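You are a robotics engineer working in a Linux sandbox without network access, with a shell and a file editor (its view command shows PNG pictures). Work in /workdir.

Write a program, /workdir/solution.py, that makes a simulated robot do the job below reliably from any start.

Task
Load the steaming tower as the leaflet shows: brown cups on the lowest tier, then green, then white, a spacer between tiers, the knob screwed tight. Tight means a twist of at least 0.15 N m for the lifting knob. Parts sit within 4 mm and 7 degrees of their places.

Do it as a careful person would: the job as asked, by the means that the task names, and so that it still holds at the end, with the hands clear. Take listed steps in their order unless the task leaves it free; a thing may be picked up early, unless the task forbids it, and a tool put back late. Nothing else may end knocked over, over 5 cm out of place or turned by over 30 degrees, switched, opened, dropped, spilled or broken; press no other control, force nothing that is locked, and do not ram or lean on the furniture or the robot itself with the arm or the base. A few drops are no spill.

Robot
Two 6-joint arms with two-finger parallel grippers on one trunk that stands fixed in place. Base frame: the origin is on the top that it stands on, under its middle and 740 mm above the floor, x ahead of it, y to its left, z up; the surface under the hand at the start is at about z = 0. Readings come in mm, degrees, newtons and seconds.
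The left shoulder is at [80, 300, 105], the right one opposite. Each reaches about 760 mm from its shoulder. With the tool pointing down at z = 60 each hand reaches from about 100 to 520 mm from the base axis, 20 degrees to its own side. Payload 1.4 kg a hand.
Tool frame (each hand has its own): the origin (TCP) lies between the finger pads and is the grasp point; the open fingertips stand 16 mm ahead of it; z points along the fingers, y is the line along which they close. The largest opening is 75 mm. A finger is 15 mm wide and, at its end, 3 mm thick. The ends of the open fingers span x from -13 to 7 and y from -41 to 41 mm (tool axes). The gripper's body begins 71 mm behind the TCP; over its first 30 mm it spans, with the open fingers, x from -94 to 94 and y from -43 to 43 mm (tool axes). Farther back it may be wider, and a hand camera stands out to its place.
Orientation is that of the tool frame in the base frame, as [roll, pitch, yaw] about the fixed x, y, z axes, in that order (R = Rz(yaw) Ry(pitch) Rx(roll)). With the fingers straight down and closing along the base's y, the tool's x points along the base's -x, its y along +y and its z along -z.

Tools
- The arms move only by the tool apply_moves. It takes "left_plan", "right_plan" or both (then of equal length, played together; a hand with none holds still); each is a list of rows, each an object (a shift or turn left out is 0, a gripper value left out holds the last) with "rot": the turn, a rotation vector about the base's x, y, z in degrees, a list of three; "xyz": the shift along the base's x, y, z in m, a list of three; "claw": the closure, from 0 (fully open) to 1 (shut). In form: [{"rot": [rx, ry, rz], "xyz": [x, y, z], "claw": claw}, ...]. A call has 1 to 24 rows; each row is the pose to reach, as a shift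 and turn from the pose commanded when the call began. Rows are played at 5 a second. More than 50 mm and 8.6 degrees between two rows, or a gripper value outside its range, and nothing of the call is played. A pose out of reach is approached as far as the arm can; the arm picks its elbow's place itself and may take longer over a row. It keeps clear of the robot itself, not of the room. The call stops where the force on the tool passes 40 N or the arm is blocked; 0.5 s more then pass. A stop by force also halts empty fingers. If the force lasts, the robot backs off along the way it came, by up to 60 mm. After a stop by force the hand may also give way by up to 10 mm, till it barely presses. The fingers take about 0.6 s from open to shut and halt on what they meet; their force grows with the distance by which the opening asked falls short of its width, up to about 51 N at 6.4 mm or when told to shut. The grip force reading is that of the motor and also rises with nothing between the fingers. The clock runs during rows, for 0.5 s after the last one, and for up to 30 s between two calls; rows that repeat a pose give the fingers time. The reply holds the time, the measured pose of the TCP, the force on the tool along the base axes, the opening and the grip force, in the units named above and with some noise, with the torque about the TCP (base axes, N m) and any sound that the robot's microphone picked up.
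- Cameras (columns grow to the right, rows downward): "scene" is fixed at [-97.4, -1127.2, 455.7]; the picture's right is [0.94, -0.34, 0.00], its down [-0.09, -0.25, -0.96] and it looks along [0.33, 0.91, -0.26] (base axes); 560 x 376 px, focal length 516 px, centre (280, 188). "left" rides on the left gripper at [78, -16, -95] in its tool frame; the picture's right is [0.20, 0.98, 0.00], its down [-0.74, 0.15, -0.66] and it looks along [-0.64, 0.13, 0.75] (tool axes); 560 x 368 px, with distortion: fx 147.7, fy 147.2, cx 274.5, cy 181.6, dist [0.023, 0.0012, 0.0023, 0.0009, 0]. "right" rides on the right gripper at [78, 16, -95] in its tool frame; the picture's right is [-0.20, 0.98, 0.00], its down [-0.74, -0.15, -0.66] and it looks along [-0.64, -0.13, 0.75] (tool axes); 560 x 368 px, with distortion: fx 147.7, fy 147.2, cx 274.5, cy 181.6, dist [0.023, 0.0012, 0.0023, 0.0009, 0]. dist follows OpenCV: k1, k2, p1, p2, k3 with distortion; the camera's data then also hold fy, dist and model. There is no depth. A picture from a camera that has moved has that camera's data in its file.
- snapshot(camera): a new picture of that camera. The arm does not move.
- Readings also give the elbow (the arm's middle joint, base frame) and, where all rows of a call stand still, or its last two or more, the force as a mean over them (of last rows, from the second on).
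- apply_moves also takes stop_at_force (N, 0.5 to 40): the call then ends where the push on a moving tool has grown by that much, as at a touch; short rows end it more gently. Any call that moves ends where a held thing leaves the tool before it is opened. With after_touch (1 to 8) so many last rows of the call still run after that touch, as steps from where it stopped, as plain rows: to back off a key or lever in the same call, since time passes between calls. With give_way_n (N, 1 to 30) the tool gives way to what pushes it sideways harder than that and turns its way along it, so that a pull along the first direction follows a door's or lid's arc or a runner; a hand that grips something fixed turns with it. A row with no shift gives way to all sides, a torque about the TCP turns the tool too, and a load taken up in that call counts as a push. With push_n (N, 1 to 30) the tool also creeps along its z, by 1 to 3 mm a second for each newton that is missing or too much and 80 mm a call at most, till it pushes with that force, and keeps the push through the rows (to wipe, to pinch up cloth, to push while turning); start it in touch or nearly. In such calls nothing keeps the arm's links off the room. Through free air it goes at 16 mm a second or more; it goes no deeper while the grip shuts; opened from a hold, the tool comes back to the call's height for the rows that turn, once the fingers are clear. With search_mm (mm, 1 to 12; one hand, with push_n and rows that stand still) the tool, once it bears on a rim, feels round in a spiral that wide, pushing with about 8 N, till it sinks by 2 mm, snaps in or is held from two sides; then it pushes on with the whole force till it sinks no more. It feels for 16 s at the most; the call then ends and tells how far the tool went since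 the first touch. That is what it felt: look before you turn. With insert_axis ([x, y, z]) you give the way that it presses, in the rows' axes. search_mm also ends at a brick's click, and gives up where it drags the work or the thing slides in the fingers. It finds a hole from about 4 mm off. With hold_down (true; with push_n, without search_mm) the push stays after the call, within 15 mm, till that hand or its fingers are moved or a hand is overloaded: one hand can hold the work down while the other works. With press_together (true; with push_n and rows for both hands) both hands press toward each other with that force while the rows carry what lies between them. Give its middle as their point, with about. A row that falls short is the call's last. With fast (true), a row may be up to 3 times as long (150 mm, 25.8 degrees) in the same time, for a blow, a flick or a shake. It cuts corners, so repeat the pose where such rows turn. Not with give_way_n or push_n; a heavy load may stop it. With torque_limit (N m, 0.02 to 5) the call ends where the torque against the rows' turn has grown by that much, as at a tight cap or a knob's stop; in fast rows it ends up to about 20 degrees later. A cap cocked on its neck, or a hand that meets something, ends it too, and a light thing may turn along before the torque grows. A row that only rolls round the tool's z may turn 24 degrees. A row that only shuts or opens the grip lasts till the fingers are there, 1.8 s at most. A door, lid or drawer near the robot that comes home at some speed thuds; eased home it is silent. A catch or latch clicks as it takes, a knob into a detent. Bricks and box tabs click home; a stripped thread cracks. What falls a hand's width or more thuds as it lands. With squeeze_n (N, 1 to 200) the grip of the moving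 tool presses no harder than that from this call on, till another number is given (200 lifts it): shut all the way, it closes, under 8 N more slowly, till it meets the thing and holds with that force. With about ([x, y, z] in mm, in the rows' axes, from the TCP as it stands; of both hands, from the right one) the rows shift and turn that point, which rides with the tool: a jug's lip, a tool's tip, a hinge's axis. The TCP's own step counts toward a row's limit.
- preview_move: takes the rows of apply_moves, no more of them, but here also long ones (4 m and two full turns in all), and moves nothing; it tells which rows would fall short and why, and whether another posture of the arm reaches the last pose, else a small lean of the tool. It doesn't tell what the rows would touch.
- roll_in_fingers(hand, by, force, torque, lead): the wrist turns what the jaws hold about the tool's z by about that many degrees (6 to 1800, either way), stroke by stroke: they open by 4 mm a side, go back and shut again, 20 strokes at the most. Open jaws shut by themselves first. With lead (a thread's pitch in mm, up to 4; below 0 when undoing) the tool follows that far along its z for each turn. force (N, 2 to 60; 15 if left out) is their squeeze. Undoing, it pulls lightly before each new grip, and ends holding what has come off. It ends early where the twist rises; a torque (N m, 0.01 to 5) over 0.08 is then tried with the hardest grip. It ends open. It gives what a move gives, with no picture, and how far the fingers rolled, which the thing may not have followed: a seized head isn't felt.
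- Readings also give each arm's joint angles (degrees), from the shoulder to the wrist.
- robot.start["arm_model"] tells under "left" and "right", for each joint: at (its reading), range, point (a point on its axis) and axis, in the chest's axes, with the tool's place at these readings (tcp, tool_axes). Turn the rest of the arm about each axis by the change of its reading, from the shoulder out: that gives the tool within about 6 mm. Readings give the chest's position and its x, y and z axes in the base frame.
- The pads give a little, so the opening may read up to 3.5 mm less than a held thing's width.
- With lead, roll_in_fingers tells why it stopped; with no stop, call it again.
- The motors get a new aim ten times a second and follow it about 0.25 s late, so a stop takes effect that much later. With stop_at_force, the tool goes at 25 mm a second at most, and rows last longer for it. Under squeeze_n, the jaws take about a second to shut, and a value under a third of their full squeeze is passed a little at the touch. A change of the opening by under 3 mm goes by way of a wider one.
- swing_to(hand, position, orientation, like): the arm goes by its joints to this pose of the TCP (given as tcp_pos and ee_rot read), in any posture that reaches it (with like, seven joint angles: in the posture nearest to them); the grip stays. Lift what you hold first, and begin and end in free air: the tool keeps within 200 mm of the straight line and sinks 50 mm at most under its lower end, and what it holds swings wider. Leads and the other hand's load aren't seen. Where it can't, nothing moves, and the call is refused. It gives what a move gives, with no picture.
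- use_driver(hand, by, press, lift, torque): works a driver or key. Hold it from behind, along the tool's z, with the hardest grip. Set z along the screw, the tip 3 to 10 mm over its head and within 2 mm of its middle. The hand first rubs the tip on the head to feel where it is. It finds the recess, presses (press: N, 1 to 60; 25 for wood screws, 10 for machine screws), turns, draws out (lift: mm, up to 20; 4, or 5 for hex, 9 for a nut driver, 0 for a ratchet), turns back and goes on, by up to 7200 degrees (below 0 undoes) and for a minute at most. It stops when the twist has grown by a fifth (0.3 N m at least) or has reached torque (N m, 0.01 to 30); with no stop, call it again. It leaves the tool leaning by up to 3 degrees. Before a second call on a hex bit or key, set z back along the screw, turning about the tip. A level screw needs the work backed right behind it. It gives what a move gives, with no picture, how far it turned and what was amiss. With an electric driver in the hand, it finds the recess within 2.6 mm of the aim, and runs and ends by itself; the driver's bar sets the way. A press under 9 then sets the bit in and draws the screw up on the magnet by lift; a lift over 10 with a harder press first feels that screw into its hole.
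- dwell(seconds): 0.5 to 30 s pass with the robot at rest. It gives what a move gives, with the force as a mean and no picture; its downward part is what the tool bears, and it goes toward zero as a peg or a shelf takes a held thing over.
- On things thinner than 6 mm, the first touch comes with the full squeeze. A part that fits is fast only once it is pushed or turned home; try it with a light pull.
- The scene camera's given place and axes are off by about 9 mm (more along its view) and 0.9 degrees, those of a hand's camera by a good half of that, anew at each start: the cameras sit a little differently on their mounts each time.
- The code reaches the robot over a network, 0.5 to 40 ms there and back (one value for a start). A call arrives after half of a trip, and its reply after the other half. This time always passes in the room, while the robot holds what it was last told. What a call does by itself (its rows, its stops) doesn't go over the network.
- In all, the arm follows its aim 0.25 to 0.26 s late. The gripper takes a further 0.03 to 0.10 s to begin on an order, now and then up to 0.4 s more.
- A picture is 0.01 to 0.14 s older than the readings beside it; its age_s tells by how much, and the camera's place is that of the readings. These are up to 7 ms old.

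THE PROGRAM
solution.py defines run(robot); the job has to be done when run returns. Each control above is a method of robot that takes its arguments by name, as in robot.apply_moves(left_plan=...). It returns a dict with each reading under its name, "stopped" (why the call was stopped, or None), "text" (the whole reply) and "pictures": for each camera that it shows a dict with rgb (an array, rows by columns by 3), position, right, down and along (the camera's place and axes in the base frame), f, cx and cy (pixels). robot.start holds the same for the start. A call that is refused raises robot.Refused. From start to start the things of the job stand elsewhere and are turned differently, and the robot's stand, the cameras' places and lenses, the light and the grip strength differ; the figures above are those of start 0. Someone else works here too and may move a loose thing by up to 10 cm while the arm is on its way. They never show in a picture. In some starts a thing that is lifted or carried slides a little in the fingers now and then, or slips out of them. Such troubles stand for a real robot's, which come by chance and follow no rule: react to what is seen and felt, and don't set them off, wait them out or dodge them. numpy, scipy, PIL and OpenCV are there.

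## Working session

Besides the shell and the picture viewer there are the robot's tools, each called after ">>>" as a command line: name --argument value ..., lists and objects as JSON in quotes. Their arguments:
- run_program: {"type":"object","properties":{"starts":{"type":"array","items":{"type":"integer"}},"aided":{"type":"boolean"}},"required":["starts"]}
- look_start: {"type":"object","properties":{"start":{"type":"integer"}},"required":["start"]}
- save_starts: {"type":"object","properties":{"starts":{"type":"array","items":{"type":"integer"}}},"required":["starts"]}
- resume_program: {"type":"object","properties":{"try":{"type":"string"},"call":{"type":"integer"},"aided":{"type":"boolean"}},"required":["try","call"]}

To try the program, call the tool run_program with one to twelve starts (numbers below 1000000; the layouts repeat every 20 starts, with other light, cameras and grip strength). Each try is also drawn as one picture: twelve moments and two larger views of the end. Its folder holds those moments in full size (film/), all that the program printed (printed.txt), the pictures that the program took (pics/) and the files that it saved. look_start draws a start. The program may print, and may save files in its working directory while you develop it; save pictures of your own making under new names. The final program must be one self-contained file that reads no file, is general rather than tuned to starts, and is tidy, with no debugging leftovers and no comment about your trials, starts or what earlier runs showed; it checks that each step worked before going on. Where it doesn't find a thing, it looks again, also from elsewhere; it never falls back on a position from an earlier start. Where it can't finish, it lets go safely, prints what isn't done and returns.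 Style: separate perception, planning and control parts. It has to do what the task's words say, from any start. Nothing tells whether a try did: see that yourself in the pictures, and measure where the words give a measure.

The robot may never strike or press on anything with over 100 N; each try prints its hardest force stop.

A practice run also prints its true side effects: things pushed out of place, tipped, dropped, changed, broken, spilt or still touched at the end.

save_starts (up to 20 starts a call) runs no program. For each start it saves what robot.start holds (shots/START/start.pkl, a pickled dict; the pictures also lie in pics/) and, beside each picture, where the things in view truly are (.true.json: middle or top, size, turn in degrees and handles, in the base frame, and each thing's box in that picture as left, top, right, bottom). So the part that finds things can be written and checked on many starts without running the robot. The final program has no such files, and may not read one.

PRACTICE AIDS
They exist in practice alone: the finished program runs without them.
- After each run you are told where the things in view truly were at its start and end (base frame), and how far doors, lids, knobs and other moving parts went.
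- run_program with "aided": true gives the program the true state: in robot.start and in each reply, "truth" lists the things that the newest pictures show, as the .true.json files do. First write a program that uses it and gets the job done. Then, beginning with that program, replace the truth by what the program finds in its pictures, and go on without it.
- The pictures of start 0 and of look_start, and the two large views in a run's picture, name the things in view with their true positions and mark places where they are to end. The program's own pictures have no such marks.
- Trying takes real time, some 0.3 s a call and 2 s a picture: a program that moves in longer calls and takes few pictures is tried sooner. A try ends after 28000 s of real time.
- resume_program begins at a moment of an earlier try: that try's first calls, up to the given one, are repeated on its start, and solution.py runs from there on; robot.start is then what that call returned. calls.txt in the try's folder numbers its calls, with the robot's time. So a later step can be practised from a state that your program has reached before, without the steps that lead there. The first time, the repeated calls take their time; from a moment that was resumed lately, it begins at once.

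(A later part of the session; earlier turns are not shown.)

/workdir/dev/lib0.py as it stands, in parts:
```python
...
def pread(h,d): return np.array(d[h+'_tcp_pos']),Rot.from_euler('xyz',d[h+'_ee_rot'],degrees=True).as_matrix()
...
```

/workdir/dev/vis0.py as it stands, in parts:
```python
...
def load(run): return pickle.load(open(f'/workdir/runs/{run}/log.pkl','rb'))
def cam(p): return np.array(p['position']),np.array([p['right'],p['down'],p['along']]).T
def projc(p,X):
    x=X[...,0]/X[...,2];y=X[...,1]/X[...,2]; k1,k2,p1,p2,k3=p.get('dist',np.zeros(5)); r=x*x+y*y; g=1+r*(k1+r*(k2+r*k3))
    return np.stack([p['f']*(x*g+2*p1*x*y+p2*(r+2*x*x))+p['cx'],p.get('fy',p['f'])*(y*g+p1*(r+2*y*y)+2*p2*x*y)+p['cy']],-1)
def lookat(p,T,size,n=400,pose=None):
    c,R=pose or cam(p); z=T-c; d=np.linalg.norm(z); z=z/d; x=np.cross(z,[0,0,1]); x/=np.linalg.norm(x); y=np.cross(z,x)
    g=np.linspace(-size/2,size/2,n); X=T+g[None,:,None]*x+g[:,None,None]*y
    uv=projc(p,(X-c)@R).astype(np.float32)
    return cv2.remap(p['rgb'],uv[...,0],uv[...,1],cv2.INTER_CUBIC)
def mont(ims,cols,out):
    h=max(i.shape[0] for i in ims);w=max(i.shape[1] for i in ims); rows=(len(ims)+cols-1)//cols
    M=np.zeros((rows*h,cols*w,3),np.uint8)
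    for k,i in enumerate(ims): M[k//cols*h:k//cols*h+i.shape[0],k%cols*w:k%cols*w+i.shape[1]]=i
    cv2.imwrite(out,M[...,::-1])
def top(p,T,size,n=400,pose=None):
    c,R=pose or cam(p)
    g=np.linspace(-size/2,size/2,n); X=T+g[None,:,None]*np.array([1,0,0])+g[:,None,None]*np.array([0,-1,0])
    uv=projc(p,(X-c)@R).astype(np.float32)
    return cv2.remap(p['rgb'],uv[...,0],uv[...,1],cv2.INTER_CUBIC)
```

```bash
cd /workdir; cat solution.py; cat dev/vis0.py dev/fit0.py dev/cal2.py
```

```text
import sys; sys.path.insert(0,'/workdir/dev')
from lib0 import *
SURVEY=[(-60,260,-75),(-25,260,-75),(10,260,-75),(45,260,-75),(60,370,0),(30,370,0),(0,370,0),(-30,370,0),(-10,280,75),(25,280,75),(60,280,75),(40,215,0),(-5,215,0),(-50,215,0)]
def sq(h,az,r,roll,z=185,tilt=12):
    s=SIDE[h]; az=np.radians(az*s); p=np.r_[base(h)[:2]+r*np.array([np.cos(az),np.sin(az)]),z]
    for t in range(tilt,40,2):
        q=ik(h,p,orient(h,p,t,roll*s))
        if q is not None: return q
def run(robot):
    a=A(robot)
    def go(h,q,claw=None): P=a.path(h,q); a.play(h,P+[P[-1]]*2,claw)
    for h in SIDE:
        p=pread(h,a.last)[0]*[1,1,0]+[0,0,185]; a.swing(h,p,orient(h,p,18,np.degrees(qread(h,a.last)[5])))
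    for h in SIDE:
        for v in SURVEY: go(h,sq(h,*v)); a.snap(h,'survey')
        t=a.find('tower')[0]
        T=a.find('spacer') if h=='left' else [min(a.find(n),key=lambda c:abs(np.linalg.norm((c-base(h))[:2])-330)) for n in('bean','pandan','shrimp')]
        for c in T:
            d=(c-base(h))[:2]; az=np.degrees(np.arctan2(d[1],d[0]))*SIDE[h]; r=np.linalg.norm(d)
            up=sq(h,az,max(r,215),0); go(h,up)
            for dr,z,tl in ((10,70,0),(35,62,35)):
                q=sq(h,az,r+dr,0,z,tl)
                if r>200 and q is not None and a.safe(h,a.path(h,q)): go(h,q); a.snap(h,'close')
            go(h,up)
        go(h,sq(h,*SURVEY[-1]))
    a.save()
import pickle,numpy as np,cv2
def load(run): return pickle.load(open(f'/workdir/runs/{run}/log.pkl','rb'))
def cam(p): return np.array(p['position']),np.array([p['right'],p['down'],p['along']]).T
def projc(p,X):
    x=X[...,0]/X[...,2];y=X[...,1]/X[...,2]; k1,k2,p1,p2,k3=p.get('dist',np.zeros(5)); r=x*x+y*y; g=1+r*(k1+r*(k2+r*k3))
    return np.stack([p['f']*(x*g+2*p1*x*y+p2*(r+2*x*x))+p['cx'],p.get('fy',p['f'])*(y*g+p1*(r+2*y*y)+2*p2*x*y)+p['cy']],-1)
def lookat(p,T,size,n=400,pose=None):
    c,R=pose or cam(p); z=T-c; d=np.linalg.norm(z); z=z/d; x=np.cross(z,[0,0,1]); x/=np.linalg.norm(x); y=np.cross(z,x)
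    g=np.linspace(-size/2,size/2,n); X=T+g[None,:,None]*x+g[:,None,None]*y
    uv=projc(p,(X-c)@R).astype(np.float32)
    return cv2.remap(p['rgb'],uv[...,0],uv[...,1],cv2.INTER_CUBIC)
def mont(ims,cols,out):
    h=max(i.shape[0] for i in ims);w=max(i.shape[1] for i in ims); rows=(len(ims)+cols-1)//cols
    M=np.zeros((rows*h,cols*w,3),np.uint8)
    for k,i in enumerate(ims): M[k//cols*h:k//cols*h+i.shape[0],k%cols*w:k%cols*w+i.shape[1]]=i
    cv2.imwrite(out,M[...,::-1])
def top(p,T,size,n=400,pose=None):
    c,R=pose or cam(p)
    g=np.linspace(-size/2,size/2,n); X=T+g[None,:,None]*np.array([1,0,0])+g[:,None,None]*np.array([0,-1,0])
    uv=projc(p,(X-c)@R).astype(np.float32)
    return cv2.remap(p['rgb'],uv[...,0],uv[...,1],cv2.INTER_CUBIC)
from vis0 import *
from lib0 import *
from scipy.optimize import least_squares
from scipy import ndimage as ndi
V0=np.array([[30,0],[46,0],[60,0],[72*np.cos(.11),72*np.sin(.11)],[72*np.cos(.11),-72*np.sin(.11)]],float)
def vents(V=V0): return np.vstack([np.c_[V,np.zeros(5)]@rz(np.pi/4+k*np.pi/2).T for k in range(4)])
def green(rgb):
    l=np.log(rgb.astype(np.float32)+12); return l[...,1]-0.65*l[...,0]-0.35*l[...,2]
def rect(p,img,Rco,tco,half,res):
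    g=np.arange(-half,half+1e-6,res); X=np.stack([*np.meshgrid(g,g),np.zeros((len(g),)*2)],-1)@Rco.T+tco
    uv=projc(p,X).astype(np.float32); ok=(X[...,2]>10)&(uv[...,0]>1)&(uv[...,0]<558)&(uv[...,1]>1)&(uv[...,1]<366)
    return cv2.remap(img,uv[...,0],uv[...,1],cv2.INTER_LINEAR),ok
def templ(res,yaw,sc):
    g=np.arange(-96,96.1,res); x,y=np.meshgrid(g/sc,g/sc); r=np.hypot(x,y)
    t=np.where(r<82,1.,np.where(r<92,-1.,0))
    for k in range(4):
        a=yaw+k*np.pi/2; t[np.hypot(x-52*np.cos(a),y-52*np.sin(a))<22]=-1
    return t.astype(np.float32)
def fitdisc(p,T,yaw,mask):
    c,R=cam(p); Rco=R.T@rz(yaw); tco=R.T@(T-c)
    G=green(p['rgb']); tg=np.percentile(G[:150],75)
    F=np.clip((tg-G-0.075)/0.04,-1,1)*(~mask)
    im,ok=rect(p,F.astype(np.float32),Rco,tco,140,2); im*=ok; best=(-1e9,)
    for dy in np.radians([-8,-4,0,4,8]):
        for sc in (0.88,0.92,0.96,1,1.04,1.08,1.12):
            t=templ(2,dy,sc); s=cv2.matchTemplate(im,t,cv2.TM_CCORR)/np.abs(t).sum(); i,j=np.unravel_index(s.argmax(),s.shape)
            if s[i,j]>best[0]: best=(s[i,j],dy,sc,(j-22)*2,(i-22)*2)
    tco=(tco+Rco@[best[3],best[4],0])/best[2]; Rco=Rco@rz(best[1])
    L=np.log(p['rgb'].astype(np.float32)@np.array([.45,.35,.2],np.float32)+8); V=vents()
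    for rad in (6,4,2,1.5):
        im,ok=rect(p,L,Rco,tco,90,0.5); mk,_=rect(p,mask.astype(np.float32),Rco,tco,90,0.5); ok=cv2.erode((ok&(mk<0.01)).astype(np.uint8),np.ones((15,15)))
        s=cv2.GaussianBlur(im,(0,0),3.2); gy,gx=np.gradient(s); gyy,gxy=np.gradient(gy); gxx=np.gradient(gx,axis=1)
        lam=((gxx+gyy)/2-np.hypot((gxx-gyy)/2,gxy))*10; lap=gxx+gyy
        ids=[];P=[]
        for k,v in enumerate(V):
            j,i=np.round((v[:2]+90)*2).astype(int); r=int(rad*2); w=lam[i-r:i+r+1,j-r:j+r+1]; a,b=np.unravel_index(w.argmax(),w.shape)
            if min(a,b)==0 or max(a,b)==2*r or w[a,b]<0.02: continue
            i+=a-r;j+=b-r
            if not ok[i,j]: continue
            w=lap[i-3:i+4,j-3:j+4]; w=np.clip(w-0.6*w.max(),0,None); a,b=ndi.center_of_mass(w)
            ids.append(k);P.append([(j+b-3)/2-90,(i+a-3)/2-90,0])
        if len(ids)<7: return None
        uv=projc(p,np.array(P)@Rco.T+tco)
        f=lambda x:(projc(p,V[ids]@(Rot.from_rotvec(x[:3]).as_matrix()@Rco).T+tco+x[3:])-uv).ravel()
        r=least_squares(f,np.zeros(6),loss='cauchy',f_scale=0.7); Rco=Rot.from_rotvec(r.x[:3]).as_matrix()@Rco; tco=tco+r.x[3:]
    return dict(R=Rco,t=tco,ids=ids,uv=uv,rms=np.sqrt(np.mean(r.fun**2)),score=best[0])
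def handmask(log,h):
    S=np.array([e['pics'][h]['rgb'].max(2) for e in log if e['kind']=='snap' and e['cam']==h and e['tag']!='claw'])
    return cv2.dilate((np.percentile(S,60,axis=0)<75).astype(np.uint8),np.ones((5,5)))>0
if __name__=='__main__':
    out=[];ims=[]
    for run in ['003_start13','003_start19','003_start11']:
        log=load(run)
        for h in SIDE:
            m=handmask(log,h); k=0
            for n,e in enumerate(log):
                if e['kind']!='snap' or e['cam']!=h or e['tag']=='claw': continue
                if e['tag']=='tower': t=e['truth'][0]; z=18; o=0
                else: t=[t for t in e['truth'] if t['name']=='cup tier'][k//7]; z=2; o=1+k//7; k+=1
                p=e['pics'][h]; r=fitdisc(p,np.array([*t['centre'][:2],z]),np.radians(t['yaw']),m)
                if r is None or r['rms']>0.6: print('fail',run,h,n,r and r['rms']); continue
                r.update(run=run,h=h,n=n,o=o,truth=t,read=e['read'],cmd=e['cmd'][h],p={a:b for a,b in p.items() if a!='rgb'}); out.append(r)
                im,ok=rect(p,p['rgb'],r['R'],r['t'],90,0.25); ims.append((o,im,ok))
    pickle.dump(out,open('discs.pkl','wb'))
    print(len(out),np.percentile([r['rms'] for r in out],[10,50,90]),np.percentile([len(r['ids']) for r in out],[10,50,90]),np.percentile([r['score'] for r in out],[0,10,50,90]))
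    A=[(sum(i*ok[...,None].astype(float) for o,i,ok in ims if (o==0)==w)/sum(ok[...,None].astype(float) for o,i,ok in ims if (o==0)==w)) for w in (1,0)]
    np.save('avg.npy',np.array(A)); mont([a.astype(np.uint8) for a in A],2,'../v/a.png')
from fit0 import *
import sys
np.set_printoptions(precision=2,suppress=True,linewidth=220)
D=pickle.load(open('discs.pkl','rb')); V=vents()
RV=lambda v:Rot.from_rotvec(np.radians(v)).as_matrix()
MOUNT={'left':(np.array([78,-16,-94.]),RV([-34.35,-28.05,74.7])),'right':(np.array([77.8,16,-95.3]),RV([-29.42,-36.27,96.8]))}
def levers(h,q):
    # rough gravity torques (N m) on joints 2,3,4,5
    p,R=fk(h,np.r_[0,q[1:]]); s=base(h)+[20,0,0]; e=s+ry(q[1])@[0,0,264]; w=e+ry(q[1]+q[2])@[-60,0,245]; g=p+R@[-44,0,-140]
    ms=[(1.4,(s+e)/2),(1.0,(e+w)/2),(1.3,g)]
    return np.array([0,sum(m*(x-s)[0] for m,x in ms),sum(m*(x-e)[0] for m,x in ms[1:]),1.3*(g-w)[0],0,0])*0.00981
def fit(run,h,src,terms,verbose=False):
    S=[r for r in D if r['run']==run and r['h']==h]; mp,mR=MOUNT[h]
    for r in S:
        if src=='cam': c0,R0=cam(r['p']); Rt=R0@mR.T; pt=c0-Rt@mp
        else: pt,Rt=pread(h,r['read'])
        r['q']=ik(h,pt,Rt,-5); r['lag']=np.degrees(r['q']-ik(h,*r['cmd'],-5)); r['g']=levers(h,r['q'])
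    sig=dict(mp=[6]*3,mr=[1.]*3,o0=[.4,.4,5,.4],o1=[.4,.4,.5,.4],o2=[.4,.4,.5,.4],off=[3.]*6,bp=[3]*3,br=[1.]*3,flex=[.3]*6,back=[.3]*6,gain=[1.]*6,ln=[1.]*3)
    sig={k:np.array(v,float) for k,v in sig.items() if k in ['mp','mr','o0','o1','o2','off']+terms}
    def un(x):
        d={k:np.zeros(6 if k in('flex','back','gain') else 3) for k in ['bp','br','flex','back','gain','ln']};i=0
        for k,v in sig.items(): d[k]=x[i:i+len(v)]*v; i+=len(v)
        return d
    def pose(d,r):
        q=r['q']+np.radians(d['off']+d['flex']*r['g']+d['back']*np.tanh(r['lag']/0.3)+d['gain']*(r['q']-[0,0,1.7,1.2,0,0]))
        p,R=fk(h,q); p=p+rz(q[0])@(ry(q[1])@[0,0,d['ln'][0]]+ry(q[1]+q[2])@[0,0,d['ln'][1]]+[d['ln'][2],0,0]); B=RV(d['br']); p=base(h)+d['bp']+B@(p-base(h)); R=B@R
        c=p+R@(mp+d['mp']); Rc=R@RV(d['mr'])@mR; t=r['truth']; o=d['o%d'%r['o']]
        return Rc.T@rz(np.radians(t['yaw']+o[3])),Rc.T@(np.array([*t['centre'][:2],18 if r['o']==0 else 2])+o[:3]-c)
    def f(x):
        d=un(x); out=[x]
        for r in S:
            Ro,t=pose(d,r); out.append((projc(r['p'],V[r['ids']]@Ro.T+t)-r['uv']).ravel()/0.7)
        return np.concatenate(out)
    n=sum(map(len,sig.values())); s=least_squares(f,np.zeros(n),method='lm'); d=un(s.x)
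    E=[]
    for r in S:
        Ro,t=pose(d,r); E.append(np.r_[Ro.T@(t-r['t']),Rot.from_matrix(Ro.T@r['R']).as_rotvec(degrees=True)])
    print(run,h,src,terms,'px rms %.3f'%(np.sqrt(np.mean(s.fun[n:]**2))*.7),np.std(E,0))
    if verbose: print('   ',{k:d[k] for k in sig})
    return d
if __name__=='__main__':
  for run in ['003_start13','003_start19']:
    for src in ('tcp','cam'):
        for terms in ([],['flex'],['back'],['bp','br'],['gain'],['flex','back','bp','br','gain','ln']): fit(run,'left',src,terms,len(terms)>3)
```

```bash
cd /workdir; cat dev/fing.py; cat > dev/v1.py <<'E'
from vis0 import *
import sys
log=load(sys.argv[1])
S=[e for e in log if e['kind']=='snap' and e['tag']=='survey' and e['cam']==sys.argv[2]]
mont([e['pics'][sys.argv[2]]['rgb'] for e in S[:12]],3,'../v/a.png')
print(S[5]['truth'])
E
cd dev; python v1.py 006_start20 right
```

```text
from cal2 import *
def edges(img,uv,nrm,rad):
    s=np.arange(-rad-1,rad+1.01,0.25); P=(uv[:,None]+s[None,:,None]*nrm[:,None]).astype(np.float32)
    pr=cv2.remap(img,P[...,0],P[...,1],cv2.INTER_CUBIC); g=ndi.gaussian_filter1d(pr,2.5,axis=1,order=1)[:,4:-4]; s=s[4:-4]
    sc=g/(pr[:,4:-4]+20)**1.5; i=sc.argmax(1); k=np.arange(len(i))
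    for _ in range(6):
        i=np.clip(i,1,len(s)-2); i=i+(g[k,i+1]>g[k,i])
    i=np.clip(i,1,len(s)-2); a,b,c=g[k,i-1],g[k,i],g[k,i+1]
    return s[i]+0.25*np.clip(0.5*(a-c)/(a-2*b+c-1e-9),-1,1),b*4
mp,mR=MOUNT['left']; p=D[0]['p']
def tri(a,b):
    a=np.array([70,135])+np.array(a)/2.3-.3;b=np.array([70,135])+np.array(b)/2.3-.3
    r=least_squares(lambda x:np.r_[projc(p,(x*[1,-1,1]-[76.6,-18.5,-99.3])@mR)-a,projc(p,(x-[76.6,-18.5,-99.3])@mR)-b],[0,40,0]); return r.x,r.fun
def onp(a,y):
    a=np.array([70,135])+np.array(a)/2.3-.3
    return least_squares(lambda x:projc(p,(np.array([x[0],y,x[1]])-[76.6,-18.5,-99.3])@mR)-a,[0,0]).x
def onx(a,x0):
    a=np.array([70,135])+np.array(a)/2.3-.3
    return np.r_[x0,least_squares(lambda x:projc(p,(np.array([x0,x[0],x[1]])-[76.6,-18.5,-99.3])@mR)-a,[0,0]).x]
P0=np.array([[onx((171,221),6),onx((195,188),6),onx((341,88),4.5),[3.5,-41,15.8],[0,-38,15.8],[-7,-38,9],[-21,-38,-10],[-41,-39,-40]],
 [onx((756,315),6),onx((707,228),6),onx((607,122),4.5),[3.5,41,15.8],[0,38,15.8],[-7,38,9],[-21,38,-10],[-41,39,-40]]])
P0[0,:,1]+=37.5;P0[1,:,1]-=37.5
hands=[]
for run in ['003_start13','003_start19','003_start11']:
    log=load(run)
    for h in SIDE:
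        d=fit(run,h,'tcp',['back','bp','br','flex'],True)
        S=np.mean([e['pics'][h]['rgb'] for e in log if e['kind']=='snap' and e['cam']==h and e['tag']!='claw'],0)
        ims=[(S.mean(2).astype(np.float32),75.05)]+[(e['pics'][h]['rgb'].mean(2).astype(np.float32),e['read'][h+'_width']) for e in log if e['kind']=='snap' and e['cam']==h and e['tag']=='claw']
        hands.append(dict(h=h,m0=np.r_[d['mp'],d['mr']],ims=ims)); print([w for i,w in ims])
seg=[];
for k,n in enumerate([6,10,10,2,3,8,8]):
    for t in (np.arange(n)+1)/(n+1): seg.append((k,t))
K=np.array([s[0] for s in seg]);T=np.array([s[1] for s in seg])[:,None]
def pts(P,H,m,w,dt=0):
    mp,mR=MOUNT[H['h']]; X=P[:,K]*(1-T-dt)+P[:,K+1]*(T+dt); X=X+np.array([[[0,-w/2,0]],[[0,w/2,0]]])
    if H['h']=='right': X=X*[1,-1,1]
    return projc(p,(X-mp-m[:3])@(RV(m[3:])@mR))
x=np.r_[P0.ravel(),np.concatenate([H['m0'] for H in hands])]
for rad in (8,6,4,3,2,2,1.5):
    obs=[];P=x[:48].reshape(2,8,3)
    for i,H in enumerate(hands):
        m=x[48+6*i:54+6*i]
        for im,w in H['ims']:
            uv=pts(P,H,m,w); t=pts(P,H,m,w,.01)-uv; t/=np.linalg.norm(t,axis=-1,keepdims=True); n=np.stack([t[...,1],-t[...,0]],-1)*np.array([1,-1])[:,None,None]*-SIDE[H['h']]
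            use=np.ones((2,len(K)),bool)
            if w<60: use[0,K>=4]=False
            if w<10: use[:,K>=3]=False
            uv=uv.reshape(-1,2);n=n.reshape(-1,2); s,g=edges(im,uv,n,rad); obs.append((i,w,uv+s[:,None]*n,n,use.ravel()&(g>8)))
    def f(x):
        P=x[:48].reshape(2,8,3); o=[(P-P0).ravel()*0.02]
        for i,H in enumerate(hands): o.append((x[48+6*i:54+6*i]-H['m0'])*[.4,.4,.15,1,1,1])
        for i,w,uv,n,use in obs: o.append(((pts(P,hands[i],x[48+6*i:54+6*i],w).reshape(-1,2)-uv)*n).sum(1)[use])
        return np.concatenate(o)
    r=least_squares(f,x,loss='soft_l1',f_scale=rad/5); x=r.x; print(rad,np.percentile(abs(r.fun[84:]),[50,90]))
print(x[:48].reshape(2,8,3))
for i,H in enumerate(hands): print(H['h'],H['m0'],x[48+6*i:54+6*i])
[{'name': 'tower base', 'centre': [234.0, 51.0, 66.0], 'size': [164.0, 164.0, 132.0], 'yaw': 90.0, 'tilt': 0, 'foot_top_z': [0.0, 132.0]}, {'name': 'bean cake cup', 'centre': [333.0, -291.0, 13.0], 'size': [52.0, 52.0, 26.0], 'yaw': 136.0, 'tilt': 0, 'foot_top_z': [0.0, 26.0]}, {'name': 'bean cake cup', 'centre': [212.0, -85.0, 13.0], 'size': [52.0, 52.0, 26.0], 'yaw': -82.0, 'tilt': 0, 'foot_top_z': [0.0, 26.0]}, {'name': 'bean cake cup', 'centre': [499.0, -180.0, 13.0], 'size': [52.0, 52.0, 26.0], 'yaw': 20.0, 'tilt': 0, 'foot_top_z': [0.0, 26.0]}, {'name': 'bean cake cup', 'centre': [417.0, -182.0, 13.0], 'size': [52.0, 52.0, 26.0], 'yaw': -121.0, 'tilt': 0, 'foot_top_z': [0.0, 26.0]}, {'name': 'tier spacer', 'centre': [351.0, 104.0, 13.0], 'size': [20.0, 20.0, 26.0], 'yaw': -79.0, 'tilt': 0, 'foot_top_z': [0.0, 26.0]}, {'name': 'cup tier', 'centre': [428.0, 238.0, 9.0], 'size': [164.0, 164.0, 17.0], 'yaw': -79.0, 'tilt': 0, 'foot_top_z': [0.0, 17.0]}, {'name': 'pandan cake cup', 'centre': [175.0, -285.0, 13.0], 'size':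 [52.0, 52.0, 26.0], 'yaw': 3.0, 'tilt': 0, 'foot_top_z': [0.0, 26.0]}, {'name': 'pandan cake cup', 'centre': [497.0, -88.0, 13.0], 'size': [52.0, 52.0, 26.0], 'yaw': 9.0, 'tilt': 0, 'foot_top_z': [0.0, 26.0]}, {'name': 'pandan cake cup', 'centre': [335.0, -180.0, 13.0], 'size': [52.0, 52.0, 26.0], 'yaw': 98.0, 'tilt': 0, 'foot_top_z': [0.0, 26.0]}, {'name': 'pandan cake cup', 'centre': [578.0, -240.0, 13.0], 'size': [52.0, 52.0, 26.0], 'yaw': 85.0, 'tilt': 0, 'foot_top_z': [0.0, 26.0]}, {'name': 'tier spacer', 'centre': [236.0, 261.0, 13.0], 'size': [20.0, 20.0, 26.0], 'yaw': -76.0, 'tilt': 0, 'foot_top_z': [0.0, 26.0]}, {'name': 'cup tier', 'centre': [207.0, 411.0, 9.0], 'size': [164.0, 164.0, 17.0], 'yaw': 1.0, 'tilt': 0, 'foot_top_z': [0.0, 17.0]}, {'name': 'shrimp cake cup', 'centre': [450.0, -306.0, 13.0], 'size': [52.0, 52.0, 26.0], 'yaw': -63.0, 'tilt': 0, 'foot_top_z': [0.0, 26.0]}, {'name': 'shrimp cake cup', 'centre': [375.0, -14.0, 13.0], 'size': [52.0, 52.0, 26.0], 'yaw': 58.0, 'tilt': 0, 'foot_top_z': [0.0, 26.0]}, {'name': 'shrimp cake cup', 'centre': [195.0, -178.0, 13.0], 'size': [52.0, 52.0, 26.0], 'yaw': -4.0, 'tilt': 0, 'foot_top_z': [0.0, 26.0]}]
```

View /workdir/v/a.png

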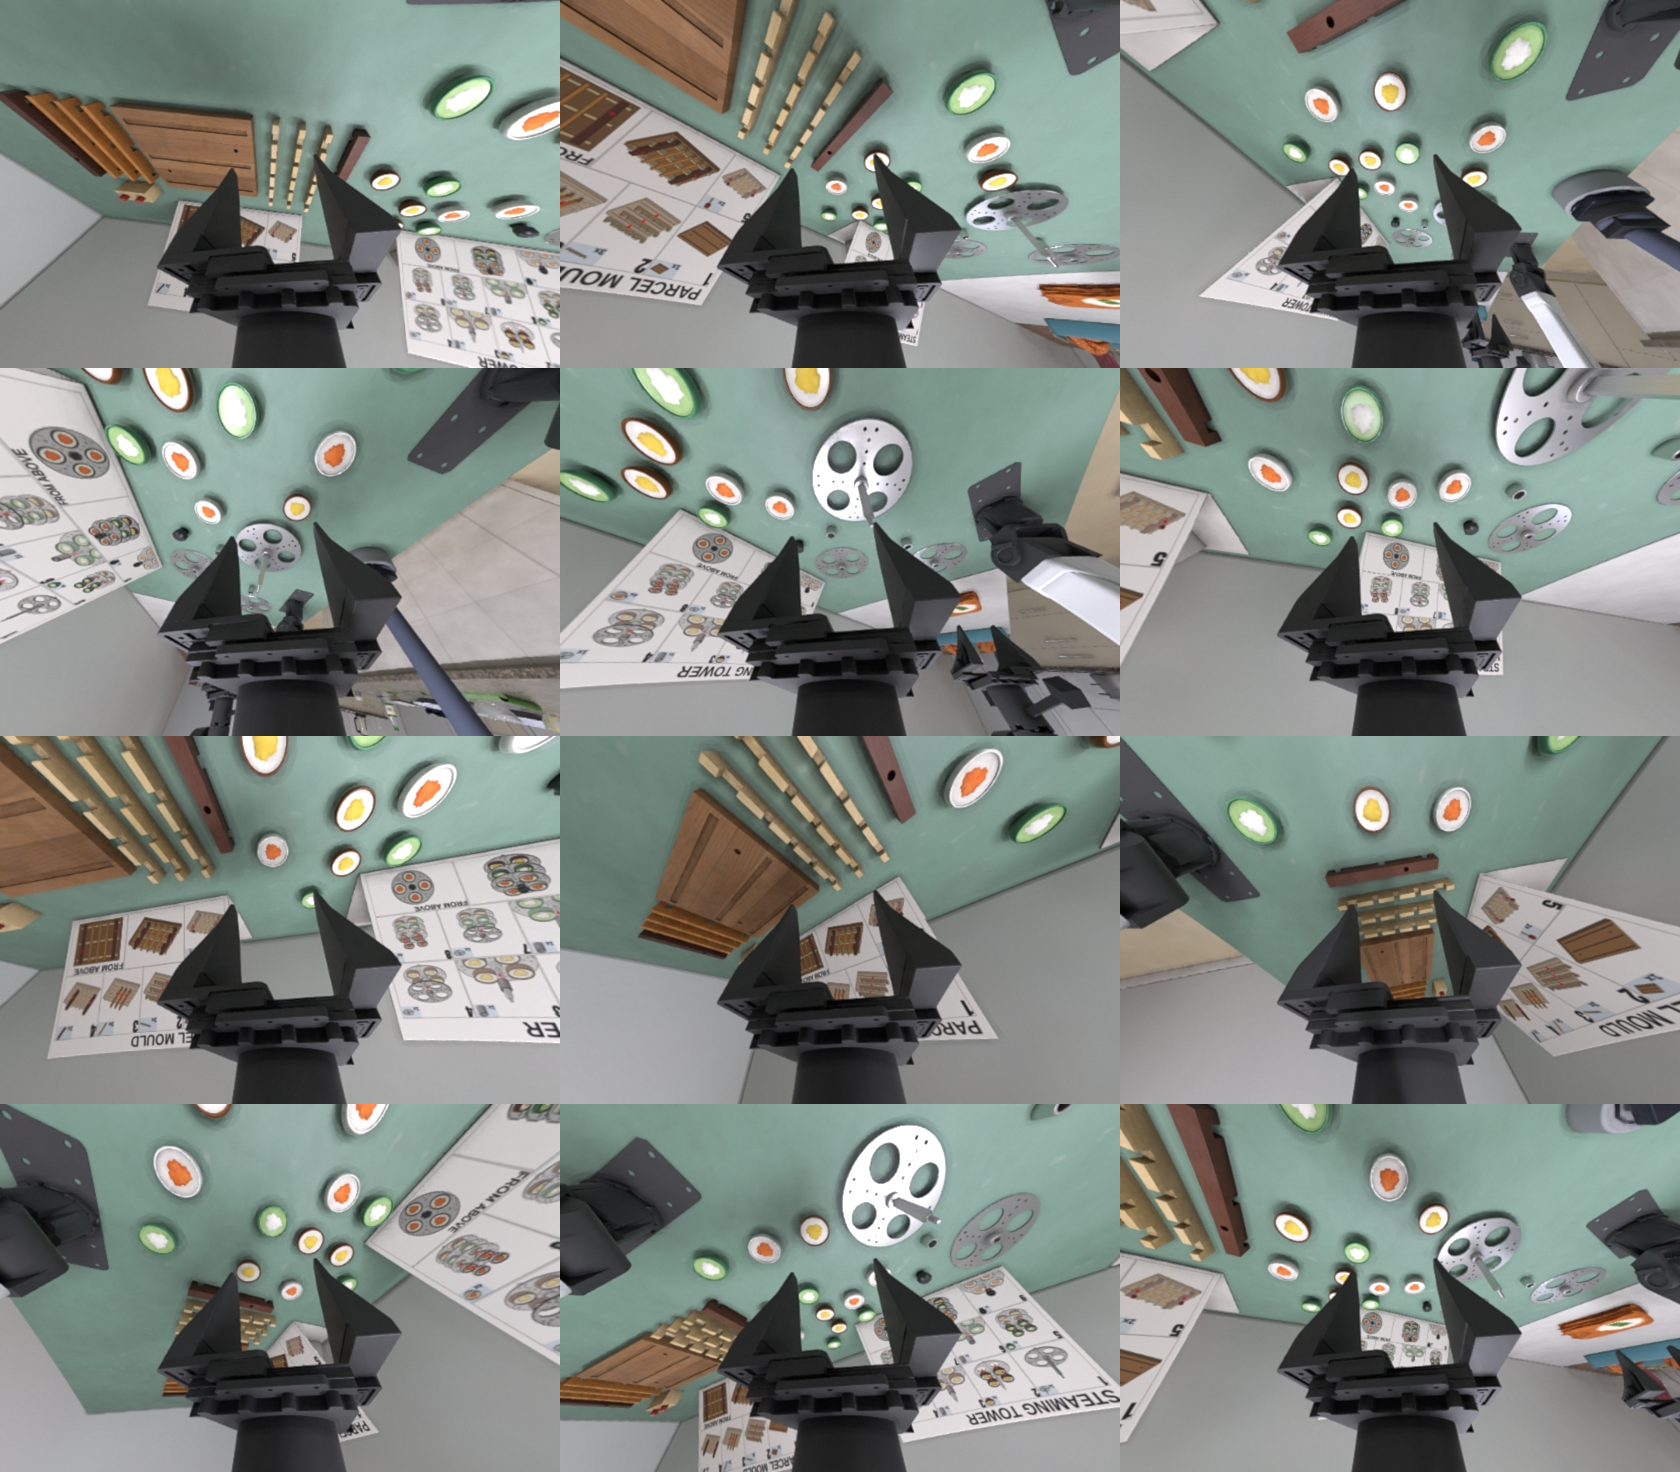

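```bash
cd /workdir/dev; cat > v2.py <<'E'
from vis0 import *
from lib0 import *
import sys
ims=[]
for run in ['006_start20','006_start22','006_start27']:
  log=load(run)
  for e in log:
    if e['kind']=='snap' and e['tag']=='close':
        h=e['cam']; p=e['pics'][h]; tp=pread(h,e['read'])[0]
        T=[np.array(t['centre']) for t in e['truth'] if ('spacer' if h=='left' else 'cake') in t['name']]
        T=min(T,key=lambda c:np.linalg.norm((c-tp)[:2]))
        ims.append(lookat(p,T,100,300))
print(len(ims))
mont(ims[:24],6,'../v/a.png')
E
python v2.py
```

```text
26
```

View /workdir/v/a.png

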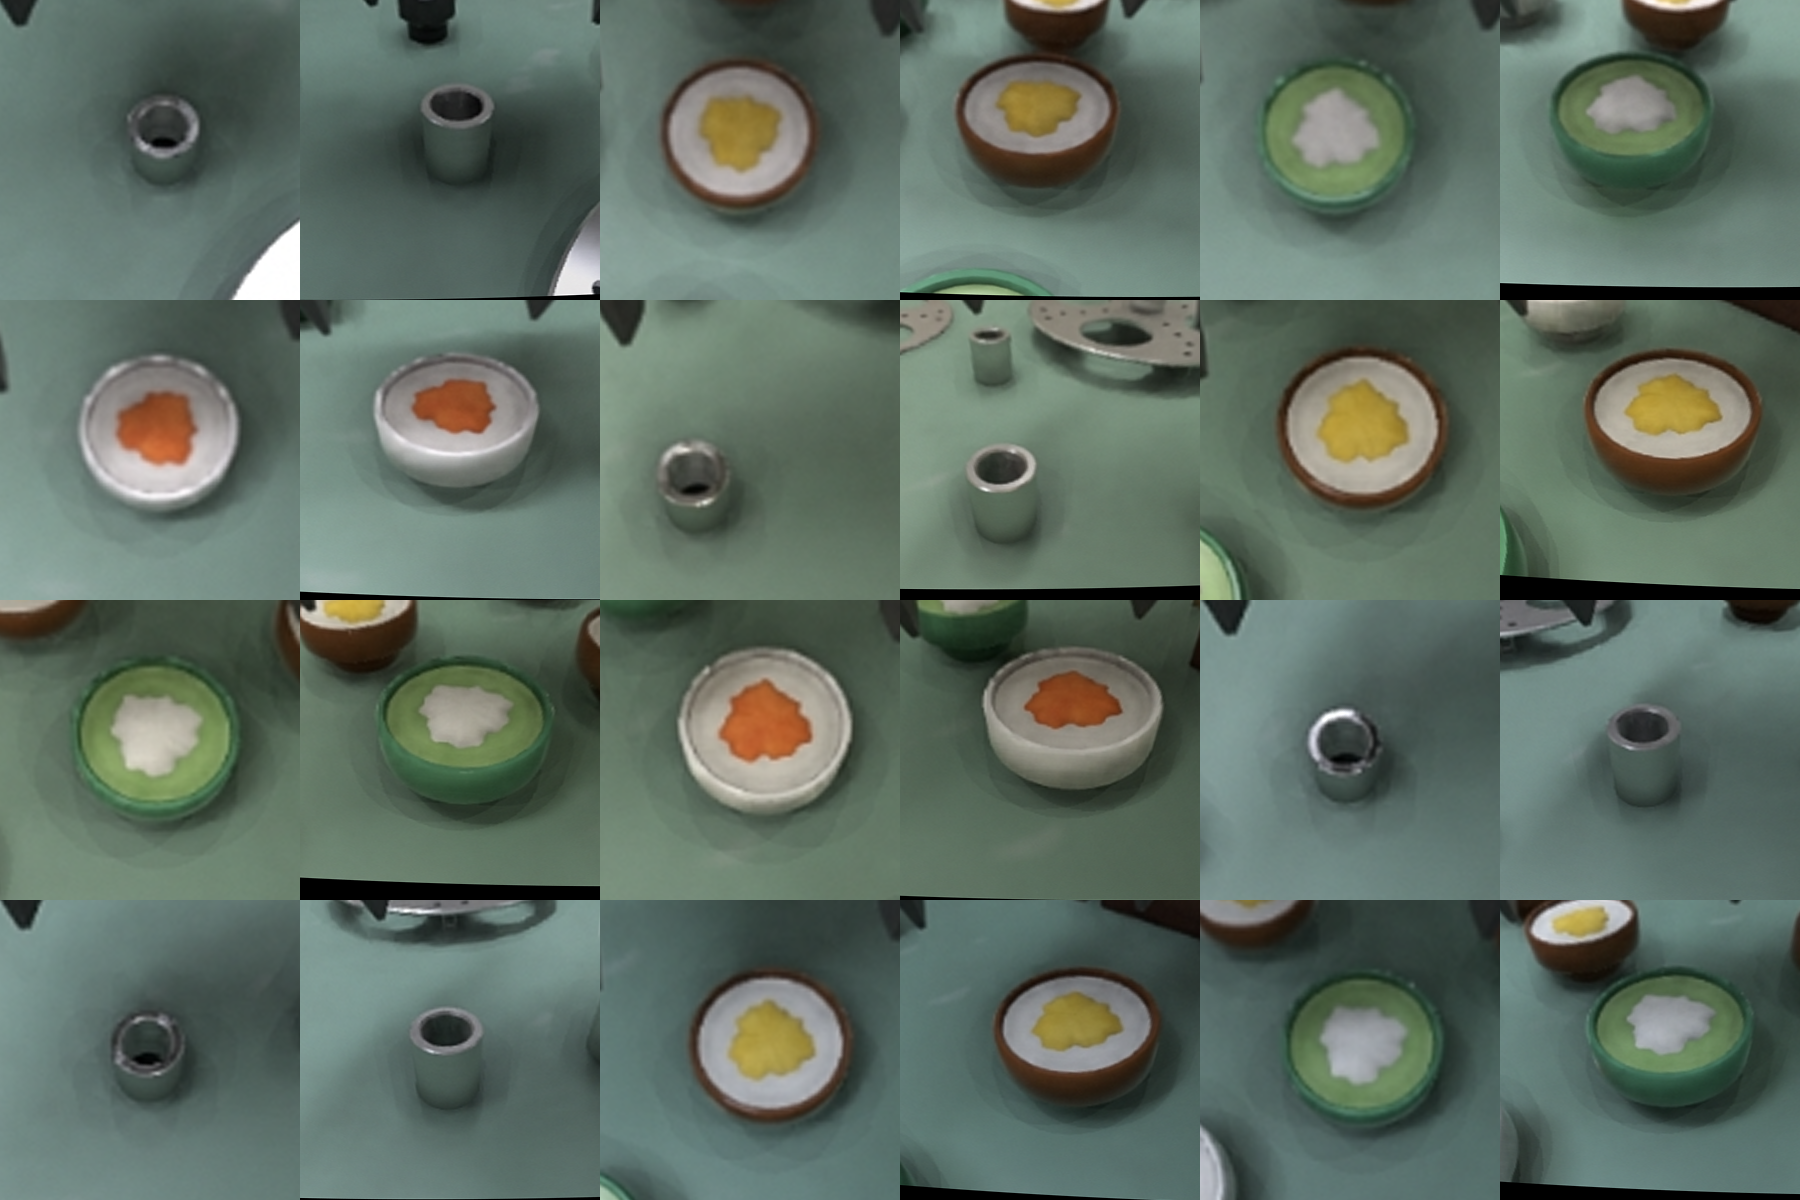

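```bash
mkdir -p /workdir/src; cd /workdir/dev; cat > col.py <<'E'
from vis0 import *
from lib0 import *
np.set_printoptions(precision=2,suppress=True,linewidth=200)
RUNS=['006_start%d'%s for s in (20,22,24,26,27,28,31,34,36,38)]
def chroma(rgb):
    l=np.log(rgb.astype(np.float32)+4); return np.dstack([l[...,0]-l[...,1],l[...,2]-l[...,1],l[...,1]])
st={}
for run in RUNS:
    log=load(run); tabs={'left':[],'right':[]}
    for e in log:
        if e['kind']!='snap': continue
        h=e['cam'];p=e['pics'][h]; C=chroma(p['rgb']); top_=C[:150].reshape(-1,3); g=-.65*top_[:,0]-.35*top_[:,1]
        tb=np.median(top_[g>np.percentile(g,75)-0.04],0); tabs[h].append(tb)
        if h!='right': continue
        c,R=cam(p)
        for t in e['truth']:
            if 'cake' not in t['name']: continue
            T=np.array([*t['centre'][:2],25.]); X=(T-c)@R
            if X[2]<30 or np.linalg.norm((T-c)[:2])>260: continue
            uv=projc(p,X)
            if not(30<uv[0]<530 and 30<uv[1]<140): continue
            im=chroma(top(p,T,120,121))-tb; k=t['name'].split()[0]
            f={'bean':-im[...,1]*(im[...,2]>-.1),'shrimp':im[...,0]*(im[...,2]>-.5),'pandan':-im[...,1]*(im[...,0]<.25)*(im[...,2]>-.1)}[k].astype(np.float32)
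            yy,xx=np.mgrid[-30:31,-30:31]; r=np.hypot(xx,yy)
            s=cv2.matchTemplate(f,((r<13) if k!='pandan' else (r>15)&(r<23)).astype(np.float32),cv2.TM_CCORR); i,j=np.unravel_index(s.argmax(),s.shape)
            w=im[i:i+61,j:j+61]
            st.setdefault(k,[]).append([np.median(w[m],0) for m in (r<8,(r>17)&(r<21),(r>24)&(r<25.5))])
    print(run,[ (np.median(v,0),np.std(v,0)) for v in tabs.values()])
for k,v in st.items():
    v=np.array(v); print(k,len(v))
    for i in range(3): print('  ',i,[np.percentile(v[:,i,c],[1,10,50,90,99]) for c in range(3)])
E
python col.py
```

```text
006_start20 [(array([-0.19, -0.06,  4.92], dtype=float32), array([0.  , 0.  , 0.08], dtype=float32)), (array([-0.18, -0.07,  5.06], dtype=float32), array([0.01, 0.  , 0.06], dtype=float32))]
006_start22 [(array([-0.16, -0.14,  5.04], dtype=float32), array([0.05, 0.01, 0.07], dtype=float32)), (array([-0.18, -0.15,  4.87], dtype=float32), array([0.  , 0.01, 0.08], dtype=float32))]
006_start24 [(array([-0.21, -0.1 ,  4.89], dtype=float32), array([0.  , 0.  , 0.05], dtype=float32)), (array([-0.2 , -0.09,  4.81], dtype=float32), array([0.  , 0.  , 0.08], dtype=float32))]
006_start26 [(array([-0.22, -0.11,  4.83], dtype=float32), array([0.  , 0.  , 0.07], dtype=float32)), (array([-0.18, -0.12,  4.84], dtype=float32), array([0.01, 0.  , 0.09], dtype=float32))]
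006_start27 [(array([-0.19, -0.04,  4.96], dtype=float32), array([0.01, 0.  , 0.05], dtype=float32)), (array([-0.24, -0.04,  4.79], dtype=float32), array([0.  , 0.01, 0.08], dtype=float32))]
006_start28 [(array([-0.21, -0.06,  4.85], dtype=float32), array([0.  , 0.  , 0.05], dtype=float32)), (array([-0.25, -0.03,  4.93], dtype=float32), array([0.  , 0.  , 0.07], dtype=float32))]
006_start31 [(array([-0.17, -0.07,  5.08], dtype=float32), array([0.  , 0.  , 0.05], dtype=float32)), (array([-0.16, -0.06,  5.11], dtype=float32), array([0.01, 0.01, 0.06], dtype=float32))]
006_start34 [(array([-0.2 , -0.09,  5.08], dtype=float32), array([0.  , 0.  , 0.07], dtype=float32)), (array([-0.19, -0.09,  5.11], dtype=float32), array([0.  , 0.01, 0.07], dtype=float32))]
006_start36 [(array([-0.19, -0.12,  4.78], dtype=float32), array([0.  , 0.  , 0.07], dtype=float32)), (array([-0.2 , -0.13,  4.79], dtype=float32), array([0.  , 0.01, 0.09], dtype=float32))]
006_start38 [(array([-0.2 , -0.06,  5.06], dtype=float32), array([0.  , 0.  , 0.06], dtype=float32)), (array([-0.2 , -0.04,  5.13], dtype=float32), array([0.01, 0.  , 0.06], dtype=float32))]
pandan 125
   0 [array([0.15, 0.17, 0.2 , 0.21, 0.22]), array([0.03, 0.04, 0.07, 0.09, 0.1 ]), array([-0.05,  0.32,  0.47,  0.59,  0.67])]
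   1 [array([-0.02, -0.  ,  0.01,  0.05,  0.08]), array([-0.34, -0.3 , -0.26, -0.13, -0.08]), array([-0.26, -0.01,  0.3 ,  0.42,  0.49])]
   2 [array([-0.28, -0.22, -0.15, -0.08, -0.  ]), array([-0.26, -0.23, -0.18, -0.1 , -0.01]), array([-0.5 , -0.33, -0.14, -0.  ,  0.12])]
bean 180
   0 [array([0.2 , 0.27, 0.33, 0.34, 0.35]), array([-0.78, -0.75, -0.72, -0.64, -0.56]), array([0.01, 0.15, 0.31, 0.42, 0.51])]
   1 [array([0.15, 0.19, 0.21, 0.22, 0.28]), array([0.02, 0.05, 0.07, 0.08, 0.1 ]), array([-0.09,  0.24,  0.4 ,  0.52,  0.61])]
   2 [array([0.22, 0.27, 0.35, 0.53, 0.6 ]), array([-0.35, -0.23, -0.08, -0.01,  0.05]), array([-1.14, -0.83, -0.6 , -0.33, -0.08])]
shrimp 127
   0 [array([0.2 , 0.64, 0.77, 0.8 , 0.84]), array([-0.57, -0.54, -0.51, -0.43,  0.05]), array([-0.46, -0.3 , -0.14, -0.02,  0.1 ])]
   1 [array([0.15, 0.18, 0.2 , 0.21, 0.22]), array([0.01, 0.04, 0.07, 0.08, 0.09]), array([-0.21,  0.14,  0.39,  0.51,  0.59])]
   2 [array([0.03, 0.15, 0.17, 0.2 , 0.2 ]), array([0.01, 0.04, 0.06, 0.09, 0.1 ]), array([-0.15,  0.03,  0.22,  0.35,  0.45])]
```

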